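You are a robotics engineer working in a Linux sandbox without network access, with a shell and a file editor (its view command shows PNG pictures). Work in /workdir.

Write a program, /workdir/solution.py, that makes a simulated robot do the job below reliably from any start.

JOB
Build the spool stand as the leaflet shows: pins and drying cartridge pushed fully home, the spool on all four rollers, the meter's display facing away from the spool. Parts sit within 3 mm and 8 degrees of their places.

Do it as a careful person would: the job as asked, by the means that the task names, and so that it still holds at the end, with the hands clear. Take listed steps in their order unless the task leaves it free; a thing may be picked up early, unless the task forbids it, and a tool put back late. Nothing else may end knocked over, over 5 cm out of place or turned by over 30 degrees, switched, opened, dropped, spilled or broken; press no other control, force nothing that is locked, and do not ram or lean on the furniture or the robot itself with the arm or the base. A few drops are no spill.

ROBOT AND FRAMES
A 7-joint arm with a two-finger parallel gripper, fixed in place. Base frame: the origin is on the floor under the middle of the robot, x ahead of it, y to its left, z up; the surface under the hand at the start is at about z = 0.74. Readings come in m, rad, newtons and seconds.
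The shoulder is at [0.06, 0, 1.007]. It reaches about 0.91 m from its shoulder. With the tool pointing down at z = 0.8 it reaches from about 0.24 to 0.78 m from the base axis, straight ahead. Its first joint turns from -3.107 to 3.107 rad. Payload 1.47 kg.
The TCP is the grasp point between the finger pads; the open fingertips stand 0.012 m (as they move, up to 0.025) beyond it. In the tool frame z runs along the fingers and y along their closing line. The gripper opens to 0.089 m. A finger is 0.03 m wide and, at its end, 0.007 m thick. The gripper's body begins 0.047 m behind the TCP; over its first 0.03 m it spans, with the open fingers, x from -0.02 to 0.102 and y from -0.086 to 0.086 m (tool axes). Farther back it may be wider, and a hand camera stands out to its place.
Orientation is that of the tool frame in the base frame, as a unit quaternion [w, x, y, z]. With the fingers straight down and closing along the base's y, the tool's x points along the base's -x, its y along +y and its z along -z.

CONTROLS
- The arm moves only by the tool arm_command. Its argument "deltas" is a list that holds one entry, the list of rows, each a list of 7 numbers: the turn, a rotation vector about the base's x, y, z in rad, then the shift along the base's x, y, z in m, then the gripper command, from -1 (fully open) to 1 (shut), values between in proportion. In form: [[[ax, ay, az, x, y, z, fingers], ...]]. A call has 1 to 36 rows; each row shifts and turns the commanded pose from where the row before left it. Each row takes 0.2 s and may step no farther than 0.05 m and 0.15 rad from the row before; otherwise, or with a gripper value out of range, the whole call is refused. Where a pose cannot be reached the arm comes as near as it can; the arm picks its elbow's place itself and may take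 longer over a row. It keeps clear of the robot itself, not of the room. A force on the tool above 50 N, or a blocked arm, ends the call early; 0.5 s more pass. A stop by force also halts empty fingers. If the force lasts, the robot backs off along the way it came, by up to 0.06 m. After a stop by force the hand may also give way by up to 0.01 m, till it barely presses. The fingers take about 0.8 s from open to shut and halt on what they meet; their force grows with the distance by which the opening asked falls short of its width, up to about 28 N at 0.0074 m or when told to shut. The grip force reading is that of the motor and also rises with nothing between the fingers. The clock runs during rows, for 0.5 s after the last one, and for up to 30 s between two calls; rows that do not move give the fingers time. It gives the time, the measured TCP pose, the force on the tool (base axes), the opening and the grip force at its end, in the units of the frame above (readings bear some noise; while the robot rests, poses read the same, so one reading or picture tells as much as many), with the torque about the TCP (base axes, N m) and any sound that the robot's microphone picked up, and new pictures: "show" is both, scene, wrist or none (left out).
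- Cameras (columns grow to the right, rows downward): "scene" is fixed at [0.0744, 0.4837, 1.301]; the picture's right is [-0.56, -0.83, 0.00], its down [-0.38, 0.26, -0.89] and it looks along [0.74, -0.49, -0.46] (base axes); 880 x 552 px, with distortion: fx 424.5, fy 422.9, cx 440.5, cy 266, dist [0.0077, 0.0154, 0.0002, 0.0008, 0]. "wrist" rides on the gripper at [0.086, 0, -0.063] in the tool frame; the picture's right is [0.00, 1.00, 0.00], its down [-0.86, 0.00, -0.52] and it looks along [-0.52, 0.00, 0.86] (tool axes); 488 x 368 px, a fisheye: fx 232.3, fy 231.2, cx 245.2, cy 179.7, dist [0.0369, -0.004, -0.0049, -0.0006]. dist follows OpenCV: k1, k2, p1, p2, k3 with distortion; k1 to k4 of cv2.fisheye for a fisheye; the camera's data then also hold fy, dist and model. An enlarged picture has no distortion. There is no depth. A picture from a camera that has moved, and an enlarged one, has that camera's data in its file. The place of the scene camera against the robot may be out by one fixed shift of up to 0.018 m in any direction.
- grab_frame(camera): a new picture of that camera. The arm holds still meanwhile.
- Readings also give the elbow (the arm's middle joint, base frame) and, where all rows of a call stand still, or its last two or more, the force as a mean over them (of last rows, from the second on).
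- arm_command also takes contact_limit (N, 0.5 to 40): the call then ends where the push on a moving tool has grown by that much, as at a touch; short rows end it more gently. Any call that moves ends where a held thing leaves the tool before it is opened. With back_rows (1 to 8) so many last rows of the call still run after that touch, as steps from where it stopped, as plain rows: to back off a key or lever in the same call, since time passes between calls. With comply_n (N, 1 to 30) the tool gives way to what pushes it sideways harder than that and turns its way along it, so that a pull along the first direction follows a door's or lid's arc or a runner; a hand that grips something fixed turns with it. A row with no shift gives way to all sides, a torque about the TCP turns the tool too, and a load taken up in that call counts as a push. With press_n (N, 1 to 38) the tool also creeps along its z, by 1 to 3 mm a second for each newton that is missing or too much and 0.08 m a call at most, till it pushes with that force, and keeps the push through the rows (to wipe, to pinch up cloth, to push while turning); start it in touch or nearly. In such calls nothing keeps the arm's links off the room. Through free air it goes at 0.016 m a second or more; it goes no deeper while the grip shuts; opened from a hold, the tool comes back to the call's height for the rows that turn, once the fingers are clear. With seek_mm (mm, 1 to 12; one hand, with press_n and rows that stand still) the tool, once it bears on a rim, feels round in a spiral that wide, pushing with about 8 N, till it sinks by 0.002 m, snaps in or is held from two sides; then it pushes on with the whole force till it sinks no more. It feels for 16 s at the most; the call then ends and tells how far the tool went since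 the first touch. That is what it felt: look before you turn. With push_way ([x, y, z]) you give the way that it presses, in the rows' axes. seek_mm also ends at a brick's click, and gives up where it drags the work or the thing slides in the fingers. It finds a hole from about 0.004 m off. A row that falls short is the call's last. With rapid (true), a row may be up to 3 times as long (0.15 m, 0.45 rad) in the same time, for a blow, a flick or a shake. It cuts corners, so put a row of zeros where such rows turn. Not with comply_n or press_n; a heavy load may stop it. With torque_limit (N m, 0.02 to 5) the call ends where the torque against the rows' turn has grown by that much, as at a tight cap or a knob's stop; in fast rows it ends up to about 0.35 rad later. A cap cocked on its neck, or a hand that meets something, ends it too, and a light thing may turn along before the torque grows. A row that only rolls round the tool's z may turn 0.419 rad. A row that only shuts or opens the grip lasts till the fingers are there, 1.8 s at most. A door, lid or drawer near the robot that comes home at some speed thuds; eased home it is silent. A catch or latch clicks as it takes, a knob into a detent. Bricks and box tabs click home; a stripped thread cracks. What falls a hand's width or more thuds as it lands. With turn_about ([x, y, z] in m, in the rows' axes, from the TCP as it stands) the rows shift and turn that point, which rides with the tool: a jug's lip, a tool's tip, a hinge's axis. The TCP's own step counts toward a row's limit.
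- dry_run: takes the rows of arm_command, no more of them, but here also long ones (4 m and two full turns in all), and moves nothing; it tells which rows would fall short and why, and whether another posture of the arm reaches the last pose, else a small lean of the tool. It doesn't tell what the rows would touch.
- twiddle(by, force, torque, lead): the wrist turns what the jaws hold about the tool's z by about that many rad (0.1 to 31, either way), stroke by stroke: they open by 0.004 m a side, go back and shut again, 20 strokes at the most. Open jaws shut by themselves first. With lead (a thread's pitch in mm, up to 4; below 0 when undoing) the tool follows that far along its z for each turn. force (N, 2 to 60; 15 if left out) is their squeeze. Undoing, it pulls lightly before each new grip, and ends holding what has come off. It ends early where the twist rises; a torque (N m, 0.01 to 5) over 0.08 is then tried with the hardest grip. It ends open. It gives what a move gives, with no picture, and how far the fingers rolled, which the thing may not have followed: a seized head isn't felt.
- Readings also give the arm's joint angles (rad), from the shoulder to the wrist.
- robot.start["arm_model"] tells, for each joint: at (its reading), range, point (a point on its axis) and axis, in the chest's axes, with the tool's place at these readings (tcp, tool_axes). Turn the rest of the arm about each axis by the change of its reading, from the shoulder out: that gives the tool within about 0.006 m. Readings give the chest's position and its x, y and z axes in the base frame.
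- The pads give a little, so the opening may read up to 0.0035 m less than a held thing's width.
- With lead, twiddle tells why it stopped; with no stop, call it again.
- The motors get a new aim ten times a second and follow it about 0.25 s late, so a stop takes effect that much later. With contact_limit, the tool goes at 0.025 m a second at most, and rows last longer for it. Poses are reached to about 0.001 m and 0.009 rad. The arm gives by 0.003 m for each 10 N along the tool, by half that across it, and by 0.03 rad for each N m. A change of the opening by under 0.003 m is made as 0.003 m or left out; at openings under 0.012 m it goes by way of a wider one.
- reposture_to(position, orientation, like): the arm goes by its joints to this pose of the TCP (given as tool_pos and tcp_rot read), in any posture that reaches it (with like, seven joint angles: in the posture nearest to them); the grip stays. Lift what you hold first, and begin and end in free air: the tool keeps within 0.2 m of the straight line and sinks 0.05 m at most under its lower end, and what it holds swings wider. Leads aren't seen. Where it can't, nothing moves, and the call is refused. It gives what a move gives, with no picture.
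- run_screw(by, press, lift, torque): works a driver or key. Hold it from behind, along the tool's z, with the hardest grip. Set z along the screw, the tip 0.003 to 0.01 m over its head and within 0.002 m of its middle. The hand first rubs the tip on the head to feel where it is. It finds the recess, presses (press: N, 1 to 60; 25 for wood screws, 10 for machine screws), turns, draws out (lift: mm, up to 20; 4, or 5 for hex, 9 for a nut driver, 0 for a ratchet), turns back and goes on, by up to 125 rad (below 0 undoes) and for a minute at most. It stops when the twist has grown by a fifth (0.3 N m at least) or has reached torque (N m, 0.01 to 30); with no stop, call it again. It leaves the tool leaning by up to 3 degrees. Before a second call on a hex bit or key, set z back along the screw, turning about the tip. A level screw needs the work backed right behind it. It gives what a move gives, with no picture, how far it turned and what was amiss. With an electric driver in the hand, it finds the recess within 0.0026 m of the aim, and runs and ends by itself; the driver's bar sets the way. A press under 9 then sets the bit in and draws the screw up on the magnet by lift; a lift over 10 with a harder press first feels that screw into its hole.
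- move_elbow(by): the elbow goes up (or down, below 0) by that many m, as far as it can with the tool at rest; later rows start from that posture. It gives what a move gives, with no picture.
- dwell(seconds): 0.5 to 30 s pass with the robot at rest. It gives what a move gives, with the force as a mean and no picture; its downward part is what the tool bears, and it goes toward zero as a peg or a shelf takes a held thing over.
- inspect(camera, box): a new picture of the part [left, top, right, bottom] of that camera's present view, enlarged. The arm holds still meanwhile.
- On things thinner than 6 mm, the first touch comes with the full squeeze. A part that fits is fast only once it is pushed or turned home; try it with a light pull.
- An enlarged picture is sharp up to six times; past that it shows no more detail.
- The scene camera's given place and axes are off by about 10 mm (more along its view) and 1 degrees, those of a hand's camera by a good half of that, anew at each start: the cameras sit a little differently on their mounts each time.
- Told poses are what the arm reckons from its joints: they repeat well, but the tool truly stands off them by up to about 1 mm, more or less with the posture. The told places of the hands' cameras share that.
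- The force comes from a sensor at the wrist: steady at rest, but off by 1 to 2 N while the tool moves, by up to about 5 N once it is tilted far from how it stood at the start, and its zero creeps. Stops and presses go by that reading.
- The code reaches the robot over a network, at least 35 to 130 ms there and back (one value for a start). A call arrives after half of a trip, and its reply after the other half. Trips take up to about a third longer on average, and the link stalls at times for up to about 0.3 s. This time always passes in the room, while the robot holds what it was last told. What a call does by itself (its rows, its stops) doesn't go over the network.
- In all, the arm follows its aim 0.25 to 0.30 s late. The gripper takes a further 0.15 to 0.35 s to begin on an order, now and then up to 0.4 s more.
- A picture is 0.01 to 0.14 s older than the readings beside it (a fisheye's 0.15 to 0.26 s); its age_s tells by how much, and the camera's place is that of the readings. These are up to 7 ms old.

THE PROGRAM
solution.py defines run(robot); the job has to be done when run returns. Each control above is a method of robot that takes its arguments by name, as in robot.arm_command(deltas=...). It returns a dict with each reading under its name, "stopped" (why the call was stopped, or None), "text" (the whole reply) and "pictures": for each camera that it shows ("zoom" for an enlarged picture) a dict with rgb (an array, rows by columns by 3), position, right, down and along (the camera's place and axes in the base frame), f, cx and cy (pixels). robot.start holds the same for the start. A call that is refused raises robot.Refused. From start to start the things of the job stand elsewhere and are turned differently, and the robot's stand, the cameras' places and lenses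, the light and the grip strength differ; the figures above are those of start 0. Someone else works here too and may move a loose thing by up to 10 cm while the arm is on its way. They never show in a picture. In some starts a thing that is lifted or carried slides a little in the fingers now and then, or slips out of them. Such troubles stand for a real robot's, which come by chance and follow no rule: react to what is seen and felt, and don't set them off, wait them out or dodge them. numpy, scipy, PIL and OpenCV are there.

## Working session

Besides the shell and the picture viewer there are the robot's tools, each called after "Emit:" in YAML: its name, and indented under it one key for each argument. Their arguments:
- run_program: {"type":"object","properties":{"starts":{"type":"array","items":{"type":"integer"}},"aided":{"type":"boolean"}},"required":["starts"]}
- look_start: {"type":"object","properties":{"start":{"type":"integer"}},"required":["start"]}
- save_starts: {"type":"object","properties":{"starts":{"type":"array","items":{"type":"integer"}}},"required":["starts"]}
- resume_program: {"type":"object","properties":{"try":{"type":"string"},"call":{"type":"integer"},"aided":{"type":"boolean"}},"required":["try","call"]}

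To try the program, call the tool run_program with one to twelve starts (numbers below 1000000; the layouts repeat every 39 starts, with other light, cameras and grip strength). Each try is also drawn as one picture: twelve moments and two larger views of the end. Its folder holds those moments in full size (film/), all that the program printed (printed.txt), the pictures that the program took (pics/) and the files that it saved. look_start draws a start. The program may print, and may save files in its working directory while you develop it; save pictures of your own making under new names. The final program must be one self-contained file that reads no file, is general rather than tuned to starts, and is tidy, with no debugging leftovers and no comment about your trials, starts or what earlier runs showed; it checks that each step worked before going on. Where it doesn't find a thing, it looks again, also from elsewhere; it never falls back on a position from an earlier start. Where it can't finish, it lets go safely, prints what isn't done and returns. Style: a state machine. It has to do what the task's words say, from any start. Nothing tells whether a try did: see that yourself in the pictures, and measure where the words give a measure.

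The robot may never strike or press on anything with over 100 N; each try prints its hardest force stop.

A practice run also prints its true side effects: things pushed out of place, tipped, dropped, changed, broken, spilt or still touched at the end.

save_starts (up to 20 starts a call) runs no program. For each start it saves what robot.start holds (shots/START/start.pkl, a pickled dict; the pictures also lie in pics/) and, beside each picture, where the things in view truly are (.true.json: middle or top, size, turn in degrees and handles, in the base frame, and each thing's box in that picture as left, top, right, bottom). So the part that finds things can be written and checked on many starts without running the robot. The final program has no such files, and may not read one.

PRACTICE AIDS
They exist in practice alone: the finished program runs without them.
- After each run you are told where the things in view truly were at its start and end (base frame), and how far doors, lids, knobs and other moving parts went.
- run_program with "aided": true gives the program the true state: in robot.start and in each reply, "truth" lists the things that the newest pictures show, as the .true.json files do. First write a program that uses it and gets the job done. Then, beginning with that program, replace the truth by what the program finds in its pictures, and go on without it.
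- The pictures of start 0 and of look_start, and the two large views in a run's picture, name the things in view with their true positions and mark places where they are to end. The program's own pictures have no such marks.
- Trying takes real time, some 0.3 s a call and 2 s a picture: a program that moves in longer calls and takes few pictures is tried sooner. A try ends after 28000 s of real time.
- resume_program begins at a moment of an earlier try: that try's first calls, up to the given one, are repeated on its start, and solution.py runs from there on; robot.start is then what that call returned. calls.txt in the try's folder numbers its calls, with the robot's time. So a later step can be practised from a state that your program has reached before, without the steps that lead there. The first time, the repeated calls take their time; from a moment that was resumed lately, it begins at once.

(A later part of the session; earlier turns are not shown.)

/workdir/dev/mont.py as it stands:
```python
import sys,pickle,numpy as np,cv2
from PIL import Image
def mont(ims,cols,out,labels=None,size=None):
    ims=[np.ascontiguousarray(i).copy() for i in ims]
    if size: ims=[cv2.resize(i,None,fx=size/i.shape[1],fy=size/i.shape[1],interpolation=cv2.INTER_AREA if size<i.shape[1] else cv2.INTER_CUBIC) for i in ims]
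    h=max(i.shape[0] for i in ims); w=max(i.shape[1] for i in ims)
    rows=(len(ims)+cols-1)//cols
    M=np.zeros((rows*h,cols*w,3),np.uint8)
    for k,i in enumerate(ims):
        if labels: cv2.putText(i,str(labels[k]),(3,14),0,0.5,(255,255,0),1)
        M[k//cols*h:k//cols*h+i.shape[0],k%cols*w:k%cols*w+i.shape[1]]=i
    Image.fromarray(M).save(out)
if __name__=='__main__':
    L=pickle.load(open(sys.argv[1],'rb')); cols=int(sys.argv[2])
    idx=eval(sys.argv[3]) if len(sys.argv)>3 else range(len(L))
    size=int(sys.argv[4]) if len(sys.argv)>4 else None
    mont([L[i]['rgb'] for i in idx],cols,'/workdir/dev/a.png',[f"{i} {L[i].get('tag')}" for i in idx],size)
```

```bash
cd /workdir; cat src/d_arm.py src/e_parts.py
```

```text
# ---------------------------------------------------------------- the arm

WIDEST = 0.0888


class Chain:
    """The arm's joints, used with the elbow up."""

    def __init__(self, start):
        model = start["arm_model"]
        chest = pose(np.array(start["chest axes"]).T, start["chest position"])
        self.zero, self.limits = np.array(model["at"]), np.array(model["range"])
        self.points = apply(chest, model["point"])
        self.axes = np.array([unit(chest[:3, :3] @ axis) for axis in model["axis"]])
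        self.tool = chest @ pose(turn(turn_of(np.array(model["tool_axes"]).T)), model["tcp"])
        self.shoulder = self.points[1]

    def forward(self, joints):
        """The tool's pose, a point on each joint's axis, and those axes."""
        T, points, axes = np.eye(4), np.zeros((7, 3)), np.zeros((7, 3))
        for k, (point, axis, by) in enumerate(zip(self.points, self.axes, joints - self.zero)):
            points[k], axes[k] = apply(T, point), T[:3, :3] @ axis
            R = turn(axis * by)
            T = T @ pose(R, point - R @ point)
        return T @ self.tool, points, axes

    def bearing(self, point):
        return heading(point - self.shoulder)

    def within_reach(self, T):
        return norm(T[:3, 3] - 0.247 * T[:3, 2] - self.shoulder) < 0.725 and norm(T[:2, 3]) > 0.25

    def has_spare(self, joints, spare):
        """Whether all joints have some travel (rad) left, and the arm is short of being stretched out."""
        travel = np.minimum(joints - self.limits[:, 0], self.limits[:, 1] - joints).min()
        return travel > spare and norm(self.forward(joints)[1][4] - self.shoulder) < 0.647 - 0.06 * spare

    def solve(self, T, spare=0.15):
        """Joint angles that reach a tool pose with some travel to spare, or None."""
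        if not self.within_reach(T):
            return None
        joints = np.array([self.bearing(T[:3, 3] - 0.15 * T[:3, 2]), 0.1, 0, 2.1, 0, 1.0, 0])
        here = self.forward(joints)[0]
        x = swing(T[:3, 2], here[:3, 2]) @ T[:3, 0]
        joints[6] = math.atan2(x @ here[:3, 1], x @ here[:3, 0])
        free = [0, 1, 3, 4, 5, 6]
        for _ in range(25):
            here, points, axes = self.forward(joints)
            miss = change(here, T) * [1, 1, 1, 0.3, 0.3, 0.3]
            if norm(miss) < 1e-3:
                joints[6] = wrap(joints[6])
                return joints if self.has_spare(joints, spare) else None
            rates = np.c_[np.cross(axes, here[:3, 3] - points), 0.3 * axes][free]
            step = np.linalg.solve(rates @ rates.T + 1e-4 * np.eye(6), rates @ miss)
            joints[free] += step / max(1.0, abs(step).max() / 0.5)
        return None


class Arm:
    """Moves the tool through poses and keeps track of the pose that it was last sent to."""

    def __init__(self, robot):
        self.robot = robot
        self.chain = Chain(robot.start)
        self.reading = robot.start
        self.aim = self.tool
        self.fingers = -1.0

    @property
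    def tool(self):
        w, x, y, z = self.reading["tcp_rot"]
        return pose(Rotation.from_quat([x, y, z, w]).as_matrix(), self.reading["tool_pos"])

    @property
    def joints(self):
        return np.array(self.reading["joint angles"])

    @property
    def opening(self):
        return self.reading["opening"]

    @property
    def force(self):
        return np.array(self.reading["force"])

    def send(self, poses, **options):
        """Runs a row to each of the poses; tells whether all of them ran."""
        for first in range(0, len(poses), 36):
            path, rows = [self.aim], []
            for T in poses[first:first + 36]:
                step = np.round(change(path[-1], T), 4)
                path.append(nudged(path[-1], step))
                rows.append([*step[3:].tolist(), *step[:3].tolist(), self.fingers])
            self.reading = self.robot.arm_command(deltas=[rows], **options)
            if self.reading["stopped"]:
                self.aim = self.nearest(path)
                return False
            if not near(self.tool, path[-1], 0.006, 0.05):
                self.aim = self.tool
                return False
            self.aim = path[-1]
        return True

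    def nearest(self, path):
        tool = self.tool
        poses = path[:1] + [T for a, b in zip(path, path[1:]) for T in between(a, b, apart(a, b)[0] / 10 + 1e-5, 0.01)]
        return min(poses, key=lambda T: norm(change(T, tool) * [1, 1, 1, 0.1, 0.1, 0.1]))

    def move(self, *goals, step=0.04, **options):
        poses = [T for a, b in zip((self.aim, *goals), goals) for T in between(a, b, step)]
        return self.send(poses + poses[-1:], **options)

    def seek(self, way, force, width):
        """Presses along a direction and feels round for the opening."""
        self.send([self.aim] * 3, press_n=force, seek_mm=width, push_way=way.tolist())
        self.aim = self.tool

    def shift(self, way, **options):
        return self.move(moved(self.aim, way), **options)

    def set_opening(self, width):
        self.fingers = float(np.clip(1 - 2 * width / WIDEST, -1, 1))
        self.send([self.aim])

    def reposture(self, T, joints):
        x, y, z, w = Rotation.from_matrix(T[:3, :3]).as_quat().tolist()
        self.reading = self.robot.reposture_to(position=T[:3, 3].tolist(), orientation=[w, x, y, z],
                                               like=joints.tolist())
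        self.aim = self.tool

    def raise_elbow(self):
        """Brings the elbow back up if it has swung to one side."""
        shoulder, wrist = self.chain.shoulder, self.chain.forward(self.joints)[1][4]
        line = unit(wrist - shoulder)
        if abs(unit(np.cross(line, self.reading["elbow"] - shoulder)) @ unit(Z - line * line[2])) > 0.28:
            self.reading = self.robot.move_elbow(by=0.3)
            self.aim = self.tool


# ---------------------------------------------------------------- the parts and the leaflet's steps

Grip = namedtuple("Grip", "T width opening cost")
Rest = namedtuple("Rest", "rotation height period")
Holder = namedtuple("Holder", "height xs ys top plate")
Step = namedtuple("Step", "name kind seat")
UPRIGHT, ON_END, ON_FACE = np.eye(3), turn(Y * math.pi / 2), turn(X * math.pi / 2)
HOLDER_PLATE = 4.5
LEANS = (0, 15, 30, 45)
BOTH_WAYS = (0, -15, 15, -30, 30, -45, 45)


def grips(point, forward, width, leans, beyond, room=99, cost=0.0):
    """Ways to hold a part at a point, in its own axes (mm, degrees).

    The fingers come down leaning towards forward, end beyond the point, and stay within room of it on that side.
    """
    found = []
    for lean in np.radians(leans):
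        s, c = math.sin(lean), math.cos(lean)
        approach, across = forward * s - Z * c, forward * c + Z * s
        depth = min(beyond, (room - 3 * c) / s) if s > 0 else beyond
        back = max(0, 16 - (room - depth * s) / abs(c))
        place = (np.array(point) + approach * depth - across * back) * MM - approach * tip_depth(width * MM)
        found += [Grip(pose(np.c_[x, np.cross(approach, x), approach], place), width * MM, (width + 12) * MM, cost)
                  for x in (across, -across)]
    return found


def rescues(point, forward, width, beyond):
    """Ways to take a part out of a tight spot: with the middle or either edge of the fingers."""
    edges = [grip for way in (forward, -forward) for grip in grips(point, way, width, (0, 10, 25, 40), beyond, 4.5, 3)]
    return grips(point, forward, width, [0], beyond, cost=2.5) + edges


class Kind:
    """What is known of a sort of part. Round parts lie along their x axis; lengths are given in mm.

    areas bound its patch in a picture, entry is its way from first touch to home, play its slack in the seat,
    rests are the ways it can lie, and squeezes are the grips that press it home against what takes it.
    """

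    def __init__(self, name, shape, tones, areas, entry, play, rests, grips, holder=None, squeezes=(),
                 is_round=False, reversible=False):
        self.name, self.shape, self.tones, self.areas = name, shape, tones, areas
        self.entry, self.play, self.rests, self.squeezes = entry * MM, play, rests, squeezes
        narrow = [grip._replace(opening=grip.width + 4.5 * MM, cost=grip.cost + 2) for grip in grips]
        self.grips = sorted(grips + narrow, key=lambda grip: grip.cost)
        self.is_round, self.pushed = is_round, bool(squeezes)
        rolls = np.radians(np.arange(0, 360, 10)) if is_round else [0]
        self.twins = [level((0, 0, 0), yaw) @ pose(turn(X * roll))
                      for yaw in ([0, math.pi] if reversible else [0]) for roll in rolls]
        self.holder = holder and Shape([(PLAIN, box(holder.xs, holder.ys, (-holder.height, holder.top))),
                                        (PLAIN, box(*holder.plate, (-holder.height, HOLDER_PLATE - holder.height)))], step=2)
        self.stored = Rest(UPRIGHT, holder.height, 180 if reversible else 360) if holder else rests[0]

    def like(self, T, other):
        """Of the poses that look the same as T, the one nearest to the other."""
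        T = min((T @ twin for twin in self.twins), key=lambda twin: -np.trace(twin[:3, :3].T @ other[:3, :3]))
        return pose(swing(other[:3, 0], T[:3, 0]) @ other[:3, :3], T[:3, 3]) if self.is_round else T


ROLLER = Kind("roller", roller_shape(), [ORANGE], (90, 1100), entry=24.5, play=0.6, is_round=True, reversible=True,
              rests=[Rest(UPRIGHT, 15, 180), Rest(ON_END, 6, 1)],
              holder=Holder(23.6, (-9.5, 9.5), (-10.5, 10.5), -9, [(-30, 30), (-27, 27)]),
              grips=grips((0, 0, 0), X, 30, LEANS[:2], 12) + grips((0, 0, 0), X, 30, LEANS, 8, cost=0.4)
              + grips((0, 0, 0), X, 30, (30, 45, 60), 8, 4.8, 1)
              + rescues((0, 0, 0), X, 30, 4) + rescues((0, 0, 8), Y, 12, 6))
PIN = Kind("pin", pin_shape(), [YELLOW], (60, 500), entry=25, play=0.25, is_round=True,
           rests=[Rest(UPRIGHT, 8, 360), Rest(turn(Y * 0.168), 6.8, 360), Rest(ON_END.T, 19, 1)],
           holder=Holder(23.5, (-16, 14), (-4.5, 4.5), -4, [(-41, 99), (-28, 28)]),
           grips=grips((-12.5, 0, 0), X, 16, [0], 10, 4.5) + grips((-12.5, 0, 0), X, 16, LEANS, 6, 4.5, 0.3)
           + rescues((-12.5, 0, 0), X, 16, 3.5) 
           + [grip._replace(T=pose(turn(Y * tilt)) @ grip.T) for grip in rescues((0, 0, 0), Y, 38, 3.5) for tilt in (0, -0.168)],
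           squeezes=grips((-0.5, 0, 4), Y, 37, [0], 0))
GUIDE = Kind("guide", guide_shape(), [GREEN], (120, 2000), entry=12, play=0.4, reversible=True,
             rests=[Rest(UPRIGHT, 37, 180), Rest(ON_FACE, 6, 360), Rest(turn(Y * 1.539), 10.2, 360)],
             holder=Holder(41.5, (-12.3, 12.3), (-9.3, 9.3), -28.5, [(-30, 30), (-26, 26)]),
             grips=grips((0, 0, 26), X, 12, LEANS, 14) + grips((0, 0, 18), X, 12, (45, 60, 90), 8, 8, 1)
             + grips((0, 0, 2), Y, 18, (45, 60, 85), 4.5, 4.8, 1))
METER = Kind("meter", meter_shape(), [DARK], (280, 1900), entry=8, play=0.4,
             rests=[Rest(UPRIGHT, 16, 180), Rest(ON_FACE, 7, 360), Rest(ON_END, 16, 360),
                    Rest(ON_FACE @ ON_FACE, 16, 180)],
             grips=grips((0, 0, 6), X, 14, BOTH_WAYS[:3], 8) + grips((0, 0, 8), X, 14, BOTH_WAYS[3:], 3, cost=0.3)
             + grips((0, 0, 2), X, 14, (-60, 60, -90, 90, -135, 135, -150, 150), 2, cost=1)
             + grips((0, 0, 6), Y, 32, BOTH_WAYS[:5], 7, cost=0.5)
             + [grip for side in (-Y, Y) for grip in grips((0, 0, 13), side, 32, (38, 45, 60, 85), 5, 5.8, 1)])
SPOOL = Kind("spool", spool_shape(), [RED, BLACK], (3500, 26000), entry=8, play=1.5, is_round=True, reversible=True,
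             rests=[Rest(UPRIGHT, 70, 180), Rest(ON_END, 21.8, 1)],
             holder=Holder(87.5, (-40, 40), (-50, 50), -57, [(-40, 40), (-50, 50)]),
             grips=grips((0, 0, 48), Y, 44, [0], 18))
CARTRIDGE = Kind("cartridge", cartridge_shape(), [WHITE], (700, 5000), entry=40, play=1, is_round=True,
                 rests=[Rest(turn(Y * 0.108), 27.7, 360), Rest(ON_END, 29.5, 1)],
                 holder=Holder(36, (-11, 32), (-27, 27), -20, [(-23, 32), (-27, 27)]),
                 grips=grips((-21.5, 0, 0), X, 24, LEANS + (60,), 12, 6.5) + grips((-25, 0, 0), X, 24, (0, 7), 4.5, 4.5, 1),
                 squeezes=grips((9.8, 0, 23), Y, 47, [0], 0))
KINDS = [SPOOL, CARTRIDGE, ROLLER, PIN, GUIDE, METER]

def seat(x, y, z, yaw=0.0):
    return level(np.array([x, y, z]) * MM, yaw)


FORKS = [(side, y) for y in FORK_ROWS for side in (-1, 1)]
HUB_Y = sum(FORK_ROWS) / 2
HUB_Z = AXLE_Z - 1 + math.sqrt(82.5 ** 2 - (FORK_ROWS[1] - HUB_Y) ** 2)
STEPS = [*(Step(f"roller {n + 1}", ROLLER, seat(side * FORK_X, y, AXLE_Z - 1.3)) for n, (side, y) in enumerate(FORKS)),
         *(Step(f"pin {n + 1}", PIN, seat(side * (FORK_OUTSIDE - 6), y, AXLE_Z, math.pi * (side > 0)))
           for n, (side, y) in enumerate(FORKS)),
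         Step("guide", GUIDE, seat(*GUIDE_SOCKET, PLATE_Z + 37)),
         Step("meter", METER, seat(*METER_SOCKET, PLATE_Z + 16)),
         Step("spool", SPOOL, seat(0, HUB_Y, HUB_Z)),
         Step("cartridge", CARTRIDGE, seat(11.4, HUB_Y, HUB_Z - 0.9, math.pi))]

BASE_GRIPS = [*(grip for y in FORK_ROWS for grip in grips((0, y, AXLE_Z), Y, 2 * FORK_OUTSIDE, BOTH_WAYS[:5], 10)),
              *grips((*GUIDE_SOCKET, 19.5), X, 18.6, [0], 5.5, cost=1),
              *grips((*GUIDE_SOCKET, 19.5), Y, 24.6, [0], 5.5, cost=1)]
GUIDED_GRIPS = grips((*GUIDE_SOCKET, PLATE_Z + 63), X, 12, BOTH_WAYS[:5], 14)
```

```bash
cd /workdir; cat src/f_world.py
```

```text
# ---------------------------------------------------------------- the work place and ways through it

FAR = 0.02
STAND_OFF = 0.05
HOVER = 0.012
REGRASP = 20


class Thing:
    """A loose part: it lies in one of its usual ways (settled), perhaps in its holder, or anyhow."""

    def __init__(self, kind, T, settled=False, stored=False):
        self.kind, self.T, self.settled, self.stored = kind, T, settled, stored
        self.front_known = True

    def holder(self):
        return [(self.kind.holder, level(self.T[:3, 3], heading(self.T[:3, 0])))] if self.stored else []


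def backed(T, distance):
    """A tool pose drawn back along the fingers."""
    return moved(T, -distance * T[:3, 2])


def lean_cost(T):
    lean = angle(T[:3, 2], -Z)
    return (lean / 0.55) ** 2 if lean < 1.2 else math.inf


def gap_between(shape, T, solids):
    """The least distance, up to FAR, from a shape to the table and to some solids."""
    least = min(FAR, apply(T, shape.hull)[:, 2].min() - TABLE)
    for other, place in solids:
        there = inv(place) @ T
        if least > 0 and norm(apply(there, shape.middle) - other.middle) < shape.radius + other.radius + FAR:
            for a, b, b_in_a in ((other, shape, there), (shape, other, inv(there))):
                points = apply(b_in_a, b.sparse)
                points = points[((points > a.hull.min(0) - FAR) & (points < a.hull.max(0) + FAR)).all(1)]
                least = a.gaps(points, FAR).min(initial=least) if len(points) else least
    return least


def standing_cost(kind, grip):
    """The cost of setting a part upright on the bare table with a grip."""
    T = pose(kind.rests[0].rotation, Z * (TABLE + kind.rests[0].height * MM)) @ grip.T
    return lean_cost(T) if min(gap_between(shape, T, []) for shape in hand_shapes(40)) > MM else math.inf


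class Relief:
    """A height map of the table and some solids, all grown by a margin."""
    CELL = 0.003
    STEPS = np.arange(-1.2, 1.2, CELL) + CELL / 2

    def __init__(self, solids, margin):
        self.heights = np.full((len(self.STEPS),) * 2, TABLE + margin)
        for shape, T in solids:
            for corners, planes in zip(shape.corners, shape.planes):
                corners, (a, b, c, d) = apply(T, corners), (planes @ inv(T)).T
                xs, ys = map(slice, self.cells(corners.min(0) - margin), self.cells(corners.max(0) + margin) + 1)
                c = np.where(abs(c) < 1e-6, 1e-6, c)
                z = (margin - d - self.STEPS[xs, None, None] * a - self.STEPS[ys, None] * b) / c
                top, bottom = z[..., c > 0].min(-1), z[..., c < 0].max(-1)
                self.heights[xs, ys] = np.maximum(self.heights[xs, ys], np.where(top > bottom, top, 0))

    def cells(self, points):
        return np.clip(np.round((points[..., :2] - self.STEPS[0]) / self.CELL), 0, len(self.STEPS) - 1).astype(int)

    def under(self, points):
        cells = self.cells(points)
        return self.heights[cells[..., 0], cells[..., 1]]


class World:
    """Where things are believed to be, and where the hand can go among them."""

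    def __init__(self, chain):
        self.chain = chain
        self.base = self.leaflet = self.table = None
        self.loose, self.empty_holders, self.bare_spots = [], [], []
        self.seated = {}

    def built(self, without=None):
        """The base and the parts on it, as shapes with their poses."""
        parts = [(step.kind.shape, self.base @ self.seated[step.name]) for step in STEPS
                 if step.name in self.seated and step is not without]
        return [] if self.base is None else [(BASE, self.base)] + parts

    def around(self):
        """All else on the table, as shapes with their poses."""
        leaflet = [] if self.leaflet is None else [(LEAFLET, self.leaflet)]
        holders = [holder for thing in self.loose for holder in thing.holder()] + self.empty_holders
        return leaflet + holders + [(thing.kind.shape, thing.T) for thing in self.loose]

    def solids(self):
        return self.built() + self.around()

    def partly_in(self, step, T):
        """Whether a part at T has entered the seat of a step."""
        goal = self.goal(step)
        way, offset = goal[:3, 0] if step.kind.pushed else -Z, (goal - T)[:3, 3]
        return norm(np.cross(offset, way)) < 0.003 and offset @ way < step.kind.entry - 0.003

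    def floors(self, point):
        """The heights of what a part near a point may be lying on."""
        on_base = bool((abs(apply(inv(self.base), point)[:2]) < [0.07, 0.11]).all())
        on_holder = any(norm((T[:3, 3] - point)[:2]) < 0.09 for _, T in self.empty_holders)
        return TABLE + np.array([0] + [PLATE_Z] * on_base + [HOLDER_PLATE] * on_holder) * MM

    def inland(self, point):
        """How far a point lies inside the table's edge."""
        return cv2.pointPolygonTest(self.table, (float(point[0]), float(point[1])), True)

    def unlikely(self, kind, point):
        """Whether a patch of a kind's colour may well be the table's edge, or a shadow on another part's holder."""
        spot = [(*point[:2], TABLE + 0.002)]
        return self.inland(point) < 0.015 or not kind.holder and any(
            shape.gaps(apply(inv(T), spot), FAR)[0] < 0.008 for shape, T in self.around())

    def goal(self, step):
        """Where a step's part belongs; the cartridge goes by where the spool really sits."""
        if step.kind is CARTRIDGE and "spool" in self.seated:
            return self.base @ self.seated["spool"] @ inv(STEPS[-2].seat) @ step.seat
        return self.base @ step.seat

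    def hides(self, point, eye):
        """Whether something tall stands in or near a line of sight."""
        return any(shape.crosses(apply(inv(T), [point]), apply(inv(T), eye), 0.3, 0.015)[0]
                   for shape, T in self.solids() if shape in (LEAFLET, SPOOL.shape, GUIDE.shape))

    def gaps(self, T, opening, solids):
        hand = hand_shapes(round(opening / MM))
        return gap_between(hand.fingers, T, solids), gap_between(hand.bulk, T, solids)

    def clearance(self, T, opening, load):
        """The least gap that the hand leaves at a pose, with a load (a shape and its pose in the hand) if given."""
        solids = self.solids()
        return min(*self.gaps(T, opening, solids), gap_between(load[0], T @ load[1], solids) if load else FAR)

    def strain(self, T, opening, back):
        """The cost of working at a tool pose that is come to from a little way back; infinite if it can't be."""
        if apply(T, hand_shapes(round(opening / MM)).fingers.hull)[:, 2].min() < TABLE + 0.5 * MM:
            return math.inf
        postures = [self.chain.solve(there, spare=0.05) for there in (moved(T, back + Z * 0.03), moved(T, back), T)]
        if any(joints is None for joints in postures):
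            return math.inf
        solids = self.solids()
        fingers, bulk = np.min([self.gaps(moved(T, back * t), opening, solids) for t in (0, 0.5, 1)], axis=0)
        if fingers < 0.3 * MM or bulk < 1.5 * MM:
            return math.inf
        twisted, stretched = (postures[-1][6] / 3) ** 4, max(0, 1.0 - postures[-1][3])
        tight = fingers < 0.8 * MM or bulk < 3 * MM or not all(self.chain.has_spare(j, 0.17) for j in postures)
        blind = self.hides(apply(T, Z * 0.025), apply(T, MOUNT[:3, 3]))
        return 0.3 * twisted + 0.5 * stretched + 0.6 * (1 - bulk / FAR) ** 2 + 0.6 * blind + 4 * tight

    def cheapest(self, poses, opening, back=lambda T: -STAND_OFF * T[:3, 2], limit=math.inf):
        """Of some tool poses, the best one to work at and its cost; no pose if all cost more than the limit."""
        best = None
        for T in sorted(poses, key=lean_cost):
            if lean_cost(T) >= limit:
                break
            cost = lean_cost(T) + self.strain(T, opening, back(T))
            if cost < limit:
                best, limit = T, cost
        return best, (math.inf if best is None else limit)

    def placing(self, kind, goal, held, opening, limit=math.inf):
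        """The best tool pose that brings a part, held so in the hand, to a goal."""
        way = goal[:3, 0] if kind.pushed else -Z
        return self.cheapest([goal @ twin @ inv(held) for twin in kind.twins], opening,
                             lambda T: -way * (kind.entry + HOVER), limit)

    def grasping(self, thing, goal):
        """The best grip that takes a part, its tool pose, and the cost.

        The cost counts a REGRASP if the grip can't go on to the goal, and two if it can't even set the part upright.
        """
        kind, best, limit = thing.kind, (None, None), math.inf
        upright = kind.like(thing.T, level((0, 0, 0), heading(thing.T[:3, 0])))
        for grip in kind.grips:
            poses = [upright @ twin @ grip.T for twin in kind.twins]
            T, cost = self.cheapest(poses, grip.opening, limit=limit - grip.cost)
            if T is not None:
                cost += grip.cost
                placing = self.placing(kind, goal, inv(grip.T), grip.opening, limit - cost)[1]
                cost += min(placing, REGRASP + min(standing_cost(kind, grip), REGRASP))
                if cost < limit:
                    best, limit = (grip, T), cost
        return *best, limit

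    def squeezing(self, step, short):
        """The best tool pose to squeeze home a part that is so short of its seat, the cost, and the opening to come with."""
        goal, squeezes = self.goal(step), step.kind.squeezes
        opening = min(WIDEST, squeezes[0].width + short + 0.007)
        return *self.cheapest([moved(goal @ grip.T, -goal[:3, 0] * short / 2) for grip in squeezes], opening), opening

    def shifted(self, shift):
        """A copy in which the base stands somewhere else."""
        trial = copy.copy(self)
        trial.base, trial.seated = moved(self.base, shift), dict(self.seated)
        return trial

    def hardship(self, shift):
        """The mean cost of the work still to do on the base, if it were shifted so, give or take a little."""
        total = 0.0
        for error in (X, Y, -X, -Y):
            trial = self.shifted(shift + 0.007 * error)
            for step in (step for step in STEPS if step.name not in self.seated):
                kind, least = step.kind, REGRASP
                taken = [thing for thing in trial.loose if thing.kind is kind]
                trial.loose = [thing for thing in trial.loose if thing not in taken]
                trial.empty_holders = trial.empty_holders + [holder for thing in taken for holder in thing.holder()]
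                for grip in kind.grips[:12]:
                    cost = trial.placing(kind, trial.goal(step), inv(grip.T), grip.opening, least - grip.cost)[1]
                    least = min(least, cost + grip.cost)
                total += least + (min(trial.squeezing(step, 0.002)[1], 5) if kind.pushed else 0)
                trial.seated[step.name] = step.seat
        return total / 4

    def drawing(self):
        """A short slide for the base and the grip for it, if it stands barely within reach or too near to something."""
        best, least, others = None, self.hardship(np.zeros(3)) - 1.5, self.around()
        relief, inland = Relief(others, 0.008), min(0.13, self.inland(self.base[:3, 3]))
        holds = GUIDED_GRIPS if "guide" in self.seated else BASE_GRIPS
        for length, yaw in itertools.product((0.03, 0.045, 0.015), np.radians([0, -40, 40, -80, 80, -130, 130, 180])):
            shift = turn(Z * yaw) @ outward(self.base[:3, 3]) * -length
            trial = self.shifted(shift)
            free = (relief.under(apply(trial.base, BASE.sparse)).max() < TABLE + 0.009
                    and gap_between(BASE, moved(self.base, shift / 2), others) > MM
                    and self.inland(trial.base[:3, 3]) > inland)
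            if least > 3.5 and free and (cost := self.hardship(shift)) < least:
                costs = [grip.cost + max(world.cheapest([world.base @ grip.T], grip.opening)[1] for world in (self, trial))
                         for grip in holds]
                if min(costs) < math.inf:
                    best, least = (shift, holds[np.argmin(costs)]), cost
        return best

    def layings(self, kind, held, opening):
        """Ways to lay a held part on bare table: the part as it would lie, and the tool's pose."""
        handy = outward(self.base[:3, 3]) * 0.45
        spots = [spot for spot in self.bare_spots if norm(spot[:2]) > 0.33
                 and all(norm((spot - thing.T[:3, 3])[:2]) > 0.05 + thing.kind.shape.radius for thing in self.loose)]
        for spot in sorted(spots, key=lambda spot: norm((spot - handy)[:2]))[:24:4]:
            for rest in kind.rests:
                for yaw in np.radians(np.arange(0, 360, 45)):
                    goals = [level(spot + Z * (rest.height + 3) * MM, yaw) @ pose(rest.rotation) @ level((0, 0, 0), flip)
                             for flip in ((0, math.pi) if kind is METER else (0,))]
                    T = self.cheapest([goal @ twin @ inv(held) for goal in goals for twin in kind.twins], opening)[0]
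                    if T is not None and gap_between(kind.shape, moved(T @ held, Z * FAR), self.solids()) > 0.01:
                        yield Thing(kind, moved(T @ held, -Z * 3 * MM), True), T

    def turning(self, start, goal, roll):
        """The tool's turn to a goal, from the last joint's angle roll: about the upright, and in its own axes."""
        joints = self.chain.solve(goal, spare=0)
        spin = wrap(self.chain.bearing(goal[:3, 3]) - self.chain.bearing(start[:3, 3])) - (joints[6] - roll)
        D = goal[:3, :3] @ start[:3, :3].T
        spin += wrap(math.atan2(D[1, 0] - D[0, 1], D[0, 0] + D[1, 1]) - spin)
        return spin, turn_of(start[:3, :3].T @ turn(-Z * spin) @ goal[:3, :3])

    def route(self, start, goal, opening, load, roll):
        """Poses that lead up, across and down to a goal, as low as is clear."""
        spin, rest = self.turning(start, goal, roll)

        def clear(T, margin, laden):
            return self.clearance(T, opening, laden and load) > margin

        def pull(T):
            """How far a pose has to be drawn towards the robot to be well within reach."""
            return next((by for by in np.arange(0, 0.24, 0.02)
                         if self.chain.solve(moved(T, (0.01 - by) * outward(T[:3, 3])), spare=0) is not None), 0.06)

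        lowest = max(start[2, 3], goal[2, 3])
        for height in np.arange(lowest, max(lowest, 1.12) + 0.01, 0.025):
            a, b = np.r_[start[:2, 3], height], np.r_[goal[:2, 3], height]
            count = 2 + int(max(norm(b - a) / 0.035, (abs(spin) + norm(rest)) / 0.135))
            across = []
            for t in np.linspace(0, 1, count):
                place = a + t * (b - a)
                place[:2] *= max(1.0, min(0.32, norm(a[:2]), norm(b[:2])) / norm(place[:2]))
                across.append(pose(turn(Z * spin * t) @ start[:3, :3] @ turn(rest * t), place))
            pulls = (np.array([pull(T) for T in across]) - 0.02 * abs(np.subtract.outer(*[range(count)] * 2))).max(1)
            across = [moved(T, -by * outward(T[:3, 3])) for T, by in zip(across, pulls)]
            if (all(clear(T, 0.015, True) for T in across)
                    and all(clear(T, 0, norm((T - start)[:2, 3]) > MM) for T in between(start, across[0], 0.02))
                    and all(clear(T, 0, True) for T in between(across[-1], goal, 0.02))):
                return across + [goal]
        return None

    def detour(self, start, goal, opening, load):
        """Poses that lead to a goal by any free way, found by growing branches from both ends to random poses."""
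        lifted = between(start, moved(start, Z * 0.03), 0.015)
        margin = np.clip(min(self.clearance(T, opening, load) for T in (lifted[-1], goal)) - MM, 2 * MM, 0.01)
        trees, random = ([lifted], [[goal]]), np.random.default_rng(0)

        def free(T):
            return self.chain.solve(T, spare=0.05) is not None and self.clearance(T, opening, load) > margin

        def grow(tree, target):
            path = min(tree, key=lambda path: np.dot(apart(path[-1], target), [1, 0.1]))
            tree.append(path + list(itertools.takewhile(free, between(path[-1], target, 0.015))))
            return tree[-1][-1]

        for n in range(200):
            place = (start + random.random() * (goal - start))[:3, 3] + random.normal([0, 0, 0.08], 0.07)
            lean = turn(unit(np.cross(place, Z)) * random.uniform(0, 0.6))
            end = grow(trees[n % 2], pose(lean @ hand_down(random.uniform(-math.pi, math.pi)), place))
            if max(apart(grow(trees[1 - n % 2], end), end)) < MM:
                return trees[0][-1] + trees[1][-1][::-1]
        return None

    def low_route(self, start, goal, opening, load, roll):
        """Poses that carry a load just over the table, round or over what is in the way, so that it can't fall far."""
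        relief, (spin, rest) = Relief(self.solids(), 0.008), self.turning(start, goal, roll)
        hand, way, turned = hand_shapes(round(opening / MM)), (goal - start)[:3, 3], abs(spin) + norm(rest)
        shares = np.linspace(0, 1, 8 + int(max(norm(way) / 0.005, turned / 0.05)))
        rotations = np.array([turn(Z * spin * t) @ start[:3, :3] @ turn(rest * t) for t in shares])
        points = np.vstack([hand.fingers.sparse, hand.bulk.sparse, apply(load[1], load[0].sparse)])
        points = points @ rotations.transpose(0, 2, 1)
        ways = []
        for bow, skew in [(0, 1), *itertools.product(norm(way) * np.linspace(-0.6, 0.6, 10), (0.6, 1, 1.7))]:
            places = start[:3, 3] + np.outer(shares, way)
            places += np.outer(bow * np.sin(math.pi * shares ** skew), unit(np.cross(Z, way)))
            least = (relief.under(points + places[:, None]) - points[..., 2]).max(1) + 0.003
            least[[0, -1]] = np.maximum(least[[0, -1]], places[[0, -1], 2])
            run = np.r_[0, np.cumsum(np.maximum(norm(np.diff(places[:, :2], axis=0), axis=1), 0.05 * turned * shares[1]))]
            places[:, 2] = (least - 1.5 * abs(run[:, None] - run)).max(1)
            rows = np.maximum(norm(np.diff(places, axis=0), axis=1) / 0.018, turned * shares[1] / 0.13)
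            risk = (places[:, 2] + points[..., 2].min(1) - TABLE) * [1 if self.inland(p) > 0.1 else 3 for p in places]
            ways.append((rows @ risk[1:], places, np.r_[0, np.cumsum(rows)]))
        for _, places, rows in sorted(ways, key=lambda way: way[0]):
            picks = np.interp(np.linspace(0, rows[-1], 2 + int(rows[-1])), rows, shares)
            path = [pose(turn(Z * spin * t) @ start[:3, :3] @ turn(rest * t), [np.interp(t, shares, c) for c in places.T])
                    for t in picks]
            if all(self.chain.solve(T, spare=0.03) is not None for T in path):
                return between(start, path[0], 0.008) + path + [goal]
        return None
```

```bash
cd /workdir; cat dev/trace.py; cat dev/st.sh dev/tr.sh; cat dev/rv.py; ls runs | tail -14
```

```text
# ================= development trace =================
import pickle as _pk, time as _tm, sys as _sys, traceback as _tb
np.set_printoptions(suppress=True,precision=3,linewidth=170)
_F=[None]; _IMS=[]
def _log(*a):
    if _F[0] is None: _F[0]=open('trace.txt','w')
    print(*a,file=_F[0],flush=True)
def _show(T): return f"{np.round(T[:3,3]*1e3,1)} {np.round(Rotation.from_matrix(T[:3,:3]).as_euler('xyz',True),1)}"
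_NAMES={id(BASE):'base',**{id(k.shape):k.name for k in KINDS}}
def _note(f,tag):
    v=f.views[0]; im=np.clip(v.rgb,0,255).astype(np.uint8); o=Outline(v,f.shape,f.T,f.others)
    for u,a,b in zip(o.pixels,o.rim,o.outer):
        cv2.circle(im,tuple(np.round(u*16).astype(int).tolist()),12,(255,0,255) if b else (255,255,0) if a else (0,255,255),-1,cv2.LINE_AA,4)
    n=_NAMES[id(f.shape)]; _IMS.append((f"{n} {f.score:.2f}",cv2.imencode('.jpg',im)[1]))
    _log(f"   #{len(_IMS)-1} {tag} {n}",_show(f.T),'d',np.round(change(f.guess,f.T)*1e3,1),'m%.2f s%.2f c%.2f seen%.2f = %.2f'%(f.match,f.sharp,f.colour,f.seen,f.score))
    return f
_bf,_id,_send,_dl,_mt,_rf=best_fit,identify,Arm.send,settle_display,chart,refit
_Q=[0]
def best_fit(*a,**k):
    f=_bf(*a,**k); return f if _Q[0] else _note(f,_sys._getframe(1).f_code.co_name)
def refit(v,thing,*a):
    f=_rf(v,thing,*a)
    if _Q[0]: _Q.append((f,thing))
    return f
def identify(*a,**k):
    _Q[:]=[1]; r=_id(*a,**k); L=sorted(_Q[1:],key=lambda p:-p[0].score-.1*p[1].settled); _Q[:]=[0]
    _note(L[0][0],'identify'); _log('     settled',L[0][1].settled,'stored',L[0][1].stored,'others',[(round(float(f.score),2),round(f.T[2,3]*1e3-740)) for f,t in L[1:5]]); return r
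def settle_display(views,m):
    r=_dl(views,m); view=max(views,key=lambda v:facing(v.eye,m.T)); T=m.T
    side=np.sign(apply(inv(T),view.eye)[1]); face=np.array([(x,7*side,z) for x in np.linspace(-10,10,15) for z in np.linspace(0,10,8)])*MM
    _log('   display',r,side,facing(view.eye,T),sample(view.tone(BLACK),view.project(apply(T,face))[None]).mean(),_show(T)); _IMS.append(('disp',cv2.imencode('.jpg',np.clip(view.rgb,0,255).astype(np.uint8))[1])); return r
_dt=World.detour
def _detour(self,*a):
    r=_dt(self,*a); _log('   detour',r and len(r)); return r
World.detour=_detour
def chart(views):
    r=_mt(views); l=find_leaflet(r); _log('   leaflet',None if l is None else _show(l))
    for v in views: _IMS.append(('frame',cv2.imencode('.jpg',np.clip(v.rgb,0,255).astype(np.uint8))[1]))
    return r
_vw=Eyes.view; _PICS=[]
def _v(self,picture):
    v=_vw(self,picture); _PICS.append((_N[0],len(_IMS),{k:(cv2.imencode('.png',x)[1] if k=='rgb' else x) for k,x in picture.items()},self.gain,self.mount_error,{k:self.arm.reading[k] for k in('tool_pos','opening')})); return v
Eyes.view=_v
def _s(self,steps,**k):
    ok=_send(self,steps,**k); R=self.reading; e=change(self.aim,self.tool)*1e3; gf=R['grip_force']
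    extra=[l for l in R['text'].split('\n') if l.split(':')[0] not in('time','tool_pos','tcp_rot','force','mean force','moment','opening','grip_force','joint angles','elbow','chest position','chest axes',"joints allow a turn about the tool's z of",'truth') and 'as much as was asked' not in l]
    _log('  c%d t%.0f'%(_N[0],R['time']),len(steps),np.round(self.tool[:3,3]*1e3,1),'e',np.round(e[:3],1),'%.0f'%norm(e[3:]),'F',R['force'],'w%.1f/%.0f'%(R['opening']*1e3,gf),'q3 %.1f q7 %.1f'%(self.joints[2],self.joints[6]),'' if ok else 'STOP',*extra)
    if 'left the tool' in R['text']:
        for _ in range(4):
            g=self.robot.grab_frame(camera='scene'); _IMS.append(('slip',cv2.imencode('.jpg',g['pictures']['scene']['rgb'])[1])); _log('   slip pic',len(_IMS)-1,g.get('time'))
    return ok
Arm.send=_s
_N=[0]
class _Count:
    def __init__(s,r): s._r=r
    def __getattr__(s,n):
        f=getattr(s._r,n)
        if n in('start','Refused'): return f
        def g(**k):
            _N[0]+=1; return f(**k)
        return g
def run(robot):
    job=Job(_Count(robot)); state=job.locate; snaps={}; t0=_tm.time()
    try:
        while state:
            _log(f"== {state.__name__} {job.step and job.step.name} c{_N[0]} cpu{_tm.process_time():.0f} real{_tm.time()-t0:.0f}"+(f" held {_show(job.held)}" if job.held is not None else ''))
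            if state.__name__=='choose':
                for s in STEPS:
                    if any(s.name.startswith(x) for x in SKIP): job.world.seated.setdefault(s.name,s.seat)
            w=job.world; snaps[_N[0],state.__name__]=dict(base=w.base,leaflet=w.leaflet,table=w.table,bare_spots=w.bare_spots,seated=dict(w.seated),loose=[(t.kind.name,t.T,t.settled,t.stored) for t in w.loose],empty=[(next(k.name for k in KINDS if k.holder is s),T) for s,T in w.empty_holders],aim=job.arm.aim,joints=job.arm.joints,held=job.held,step=job.step and job.step.name)
            state=job.perform(state)
    finally:
        _pk.dump(_IMS,open('ims.pkl','wb')); _pk.dump((snaps,{k:v for k,v in robot.start.items() if k!='pictures'}),open('snaps.pkl','wb')); _pk.dump(_PICS,open('views.pkl','wb'))
#!/bin/bash
# st.sh RUN [tail]: states only
grep "^== " $(ls -d /workdir/runs/$1* | head -1)/trace.txt | sed -E 's/^== ([a-z_]+) (.*) c([0-9]+) cpu.*/\2|\1:\3/' | awk -F'|' '{if($1!=p){printf "\n[%s] ",$1;p=$1} printf "%s ",$2}' | tail -${2:-20}; echo
#!/bin/bash
# tr.sh [run prefix|-] [from-regex] [to-regex]
if [ "$1" = "-" ] || [ -z "$1" ]; then d=$(ls -d /workdir/runs/* | tail -1); else d=$(ls -d /workdir/runs/$1* | head -1); fi
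awk -v a="${2:-.}" -v b="${3:-ZZZZ}" 'f&&$0~b{exit} $0~a{f=1} f' $d/trace.txt | sed -E 's/ q3 [-0-9.]+//; s/ cpu[0-9]+ real[0-9]+//; s/ +/ /g; s/\[ /[/g; s/ \]/]/g' | cut -c1-${W:-260}
import sys,pickle,glob
sys.path.insert(0,'/workdir/dev')
from core import *
from mont import mont
np.set_printoptions(suppress=True,precision=2,linewidth=170)
def show(T): return f"{np.round(T[:3,3]*1e3,1)} {np.round(Rotation.from_matrix(T[:3,:3]).as_euler('xyz',True),1)}"
def P(x,y,z,rx=0,ry=0,rz=0): return pose(Rotation.from_euler('xyz',[rx,ry,rz],True).as_matrix(),np.array([x,y,z])*MM)
class Run:
    def __init__(s,r):
        s.d=sorted(glob.glob('/workdir/runs/*'))[-1] if r=='-' else glob.glob('/workdir/runs/%s*'%r)[0]
        s.L=pickle.load(open(s.d+'/views.pkl','rb'))
    def at(s,i):
        c,n,p,g,m,r=s.L[i]; p=dict(p); p['rgb']=cv2.imdecode(p['rgb'],1); return View(p,g,m,r)
    def idx(s,k): return max(i for i,e in enumerate(s.L) if e[1]<=k)
    def view(s,k): return s.at(s.idx(k))
def draw(v,shape,T,others=(),k=3,crop=True):
    im=cv2.resize(np.clip(v.rgb,0,255).astype(np.uint8),None,fx=k,fy=k,interpolation=cv2.INTER_CUBIC); o=Outline(v,shape,T,others)
    u=(o.pixels+.5)*k-.5
    for p,b in zip(u,o.outer): cv2.circle(im,tuple(np.round(p*16).astype(int).tolist()),16,(255,0,255) if b else (0,255,255),-1,cv2.LINE_AA,4)
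    if crop:
        c=(u.min(0)+u.max(0))/2; h=int((u.max(0)-u.min(0)).max()*.6); im=cv2.getRectSubPix(im,(2*h,2*h),tuple(c.tolist()))
    return im
def snap(run,c,name=None):
    S,st=pickle.load(open(Run(run).d+'/snaps.pkl','rb')); s=[v for k,v in S.items() if k[0]==c and name in(None,k[1])][0]
    K={k.name:k for k in KINDS}; w=World(Chain(st))
    for k in('base','leaflet','table','bare_spots','seated'): setattr(w,k,s[k])
    w.loose=[Thing(K[n],*r) for n,*r in s['loose']]; w.empty_holders=[(K[n].holder,T) for n,T in s['empty']]
    return w,s
def surveys(run):
    """groups of consecutive fisheye frames taken by a survey"""
    R=Run(run); G={}
    for i,e in enumerate(R.L):
        if e[2].get('model')=='fisheye': G.setdefault(e[1],[]).append(i)
    return R,[g for g in G.values() if len(g)>1]
028_start36
028_start37
029_start0
029_start19
029_start21
029_start33
029_start36
029_start37
030_start13
030_start19
030_start28
030_start3
030_start33
030_start8
```

```bash
cd /workdir; for r in 030_start3/ 030_start13 030_start19 030_start28 030_start33 030_start8; do echo "== $r"; grep -A8 "^== grasp" runs/$r/trace.txt | grep -E "^  c[0-9]+ t[0-9]+ 1 " | awk '{for(i=1;i<=NF;i++) if($i~/^w[0-9]/) printf "%s ",$i}'; echo; done; for r in 029_start0 029_start21 029_start36 029_start37; do echo "== $r"; grep -A8 "^== grasp" runs/$r/trace.txt | grep -E "^  c[0-9]+ t[0-9]+ 1 " | awk '{for(i=1;i<=NF;i++) if($i~/^w[0-9]/) printf "%s ",$i}'; echo; done
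```

```text
== 030_start3/
w29.6/5 w29.6/4 w42.5/0 w29.6/4 w42.5/0 w29.6/4 w29.6/5 w29.6/4 w29.6/5 w29.6/4 w29.6/5 w29.6/4 w42.5/0 w29.6/4 w42.5/0 w29.6/4 w42.5/0 w29.6/4 w29.6/5 
== 030_start13
w29.6/6 w29.6/6 w29.6/4 w29.6/5 w29.6/4 w42.5/0 w29.6/4 w29.6/4 w42.5/0 w29.6/4 w12.1/6 w24.2/0 w29.6/5 w29.6/6 
== 030_start19
w29.7/18 w29.7/19 w29.7/18 w29.7/17 w15.5/18 w15.8/16 w15.5/16 w15.5/17 w11.9/18 w32.0/19 w13.9/17 w43.9/16 w23.8/18 
== 030_start28
w29.7/18 w29.7/18 w29.7/18 w29.7/18 w15.7/18 w15.7/17 w15.7/17 w15.7/16 w11.9/17 w14.0/17 w14.0/18 
== 030_start33
w29.7/18 w29.7/18 w29.7/18 w29.7/18 w15.6/17 w15.6/18 w15.6/17 w15.9/17 w12.0/17 w14.1/16 w44.1/17 w23.7/18 
== 030_start8
w29.5/18 w29.5/18 w29.5/18 w29.5/18 w15.5/17 w16.0/16 w15.5/17 w15.5/16 w12.0/18 w14.0/17 w44.0/17 
== 029_start0
w29.5/18 w29.5/18 w29.5/18 w29.5/18 w15.6/16 w15.6/16 w15.6/16 w16.1/17 w12.0/18 w13.9/18 w43.9/17 w23.6/18 
== 029_start21
w29.6/17 w29.6/18 w29.1/17 w29.6/18 w15.6/16 w16.1/16 w15.6/17 w15.6/17 w12.0/17 w14.0/18 w43.9/17 w23.9/18 
== 029_start36
w29.6/18 w29.6/18 w29.6/18 w29.6/18 w15.6/17 w16.0/17 w15.6/17 w16.0/17 w12.1/17 w13.9/17 w26.0/0 w13.9/17 w44.0/17 w23.6/18 
== 029_start37
w29.6/18 w29.6/18 w29.6/18 w29.6/18 w15.6/17 w15.6/16 w15.6/17 w15.6/16 w11.9/17 w32.0/18 w43.9/16 w23.5/18 
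```

```bash
cd /workdir; dev/st.sh 030_start8 5; W=230 dev/tr.sh 030_start8 "== choose meter" | sed -n '1,400p' | grep -n "" | awk -F: '$1>0' | grep -n "spool" | head -20
```

```text
[pin 3] reach:210 grasp:214 carry:216 align:218 slide_in:221 release:230 check:232 press_home:233 check:240 choose:241 
[pin 4] reach:241 grasp:245 carry:247 align:249 slide_in:252 release:261 check:263 press_home:264 check:273 choose:274 
[guide] reach:274 grasp:278 carry:280 align:282 lower_in:285 release:291 check:293 choose:294 
[meter] reach:294 grasp:298 carry:300 align:302 lower_in:305 release:310 check:312 choose:315 
[spool] reach:315 grasp:319 carry:321 survey:323 carry:329 survey:332 carry:344 survey:347 carry:362 survey:365 carry:376 survey:379 carry:392 survey:395 carry:408 lost:410 survey:412 survey:427 survey:442 choose:463 draw_base:463 choose:463 survey:463 give_up:463 park:463 report:464 
2:2:== reach spool c315
6:6: #174 refit spool [341.5 650.2 826.8] [0. 0.2 168.2] d [-0.8 0.8 1.6 -1.1 -5.4 0.6] m1.35 s0.89 c0.72 seen1.00 = 1.25
7:7:== grasp spool c319
10:10:== carry spool c321 held [0. 0. 53.7] [-170. 0. -90.]
13:13:== survey spool c323 held [0. 0. 53.7] [-170. 0. -90.]
19:19:== carry spool c329 held [0. 0. 53.7] [-170. 0. -90.]
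22:22:== survey spool c332 held [0. 0. 53.7] [-170. 0. -90.]
31:31:== carry spool c344 held [0. 0. 53.7] [-170. 0. -90.]
34:34:== survey spool c347 held [0. 0. 53.7] [-170. 0. -90.]
46:46:== carry spool c362 held [0. 0. 53.7] [-170. 0. -90.]
50:50:== survey spool c365 held [0. 0. 53.7] [-170. 0. -90.]
60:60:== carry spool c376 held [0. 0. 53.7] [-170. 0. -90.]
64:64:== survey spool c379 held [0. 0. 53.7] [-170. 0. -90.]
75:75:== carry spool c392 held [0. 0. 53.7] [-170. 0. -90.]
79:79:== survey spool c395 held [0. 0. 53.7] [-170. 0. -90.]
89:89:== carry spool c408 held [0. 0. 53.7] [-170. 0. -90.]
92:92:== lost spool c410 held [0. 0. 53.7] [-170. 0. -90.]
95:95:== survey spool c412
106:106: #219 identify spool [394.9 330.5 827.5] [-0. -0. 137.2] d [-0.2 -2.8 -0. 0. 0. 20.3] m0.31 s0.40 c0.53 seen1.00 = 0.66
109:109: #220 identify spool [451. 366.5 769.3] [53.3 88.8 37.3] d [5.7 16.4 6.9 12.3 -16.1 -0.] m0.39 s0.37 c0.57 seen1.00 = 0.66
```

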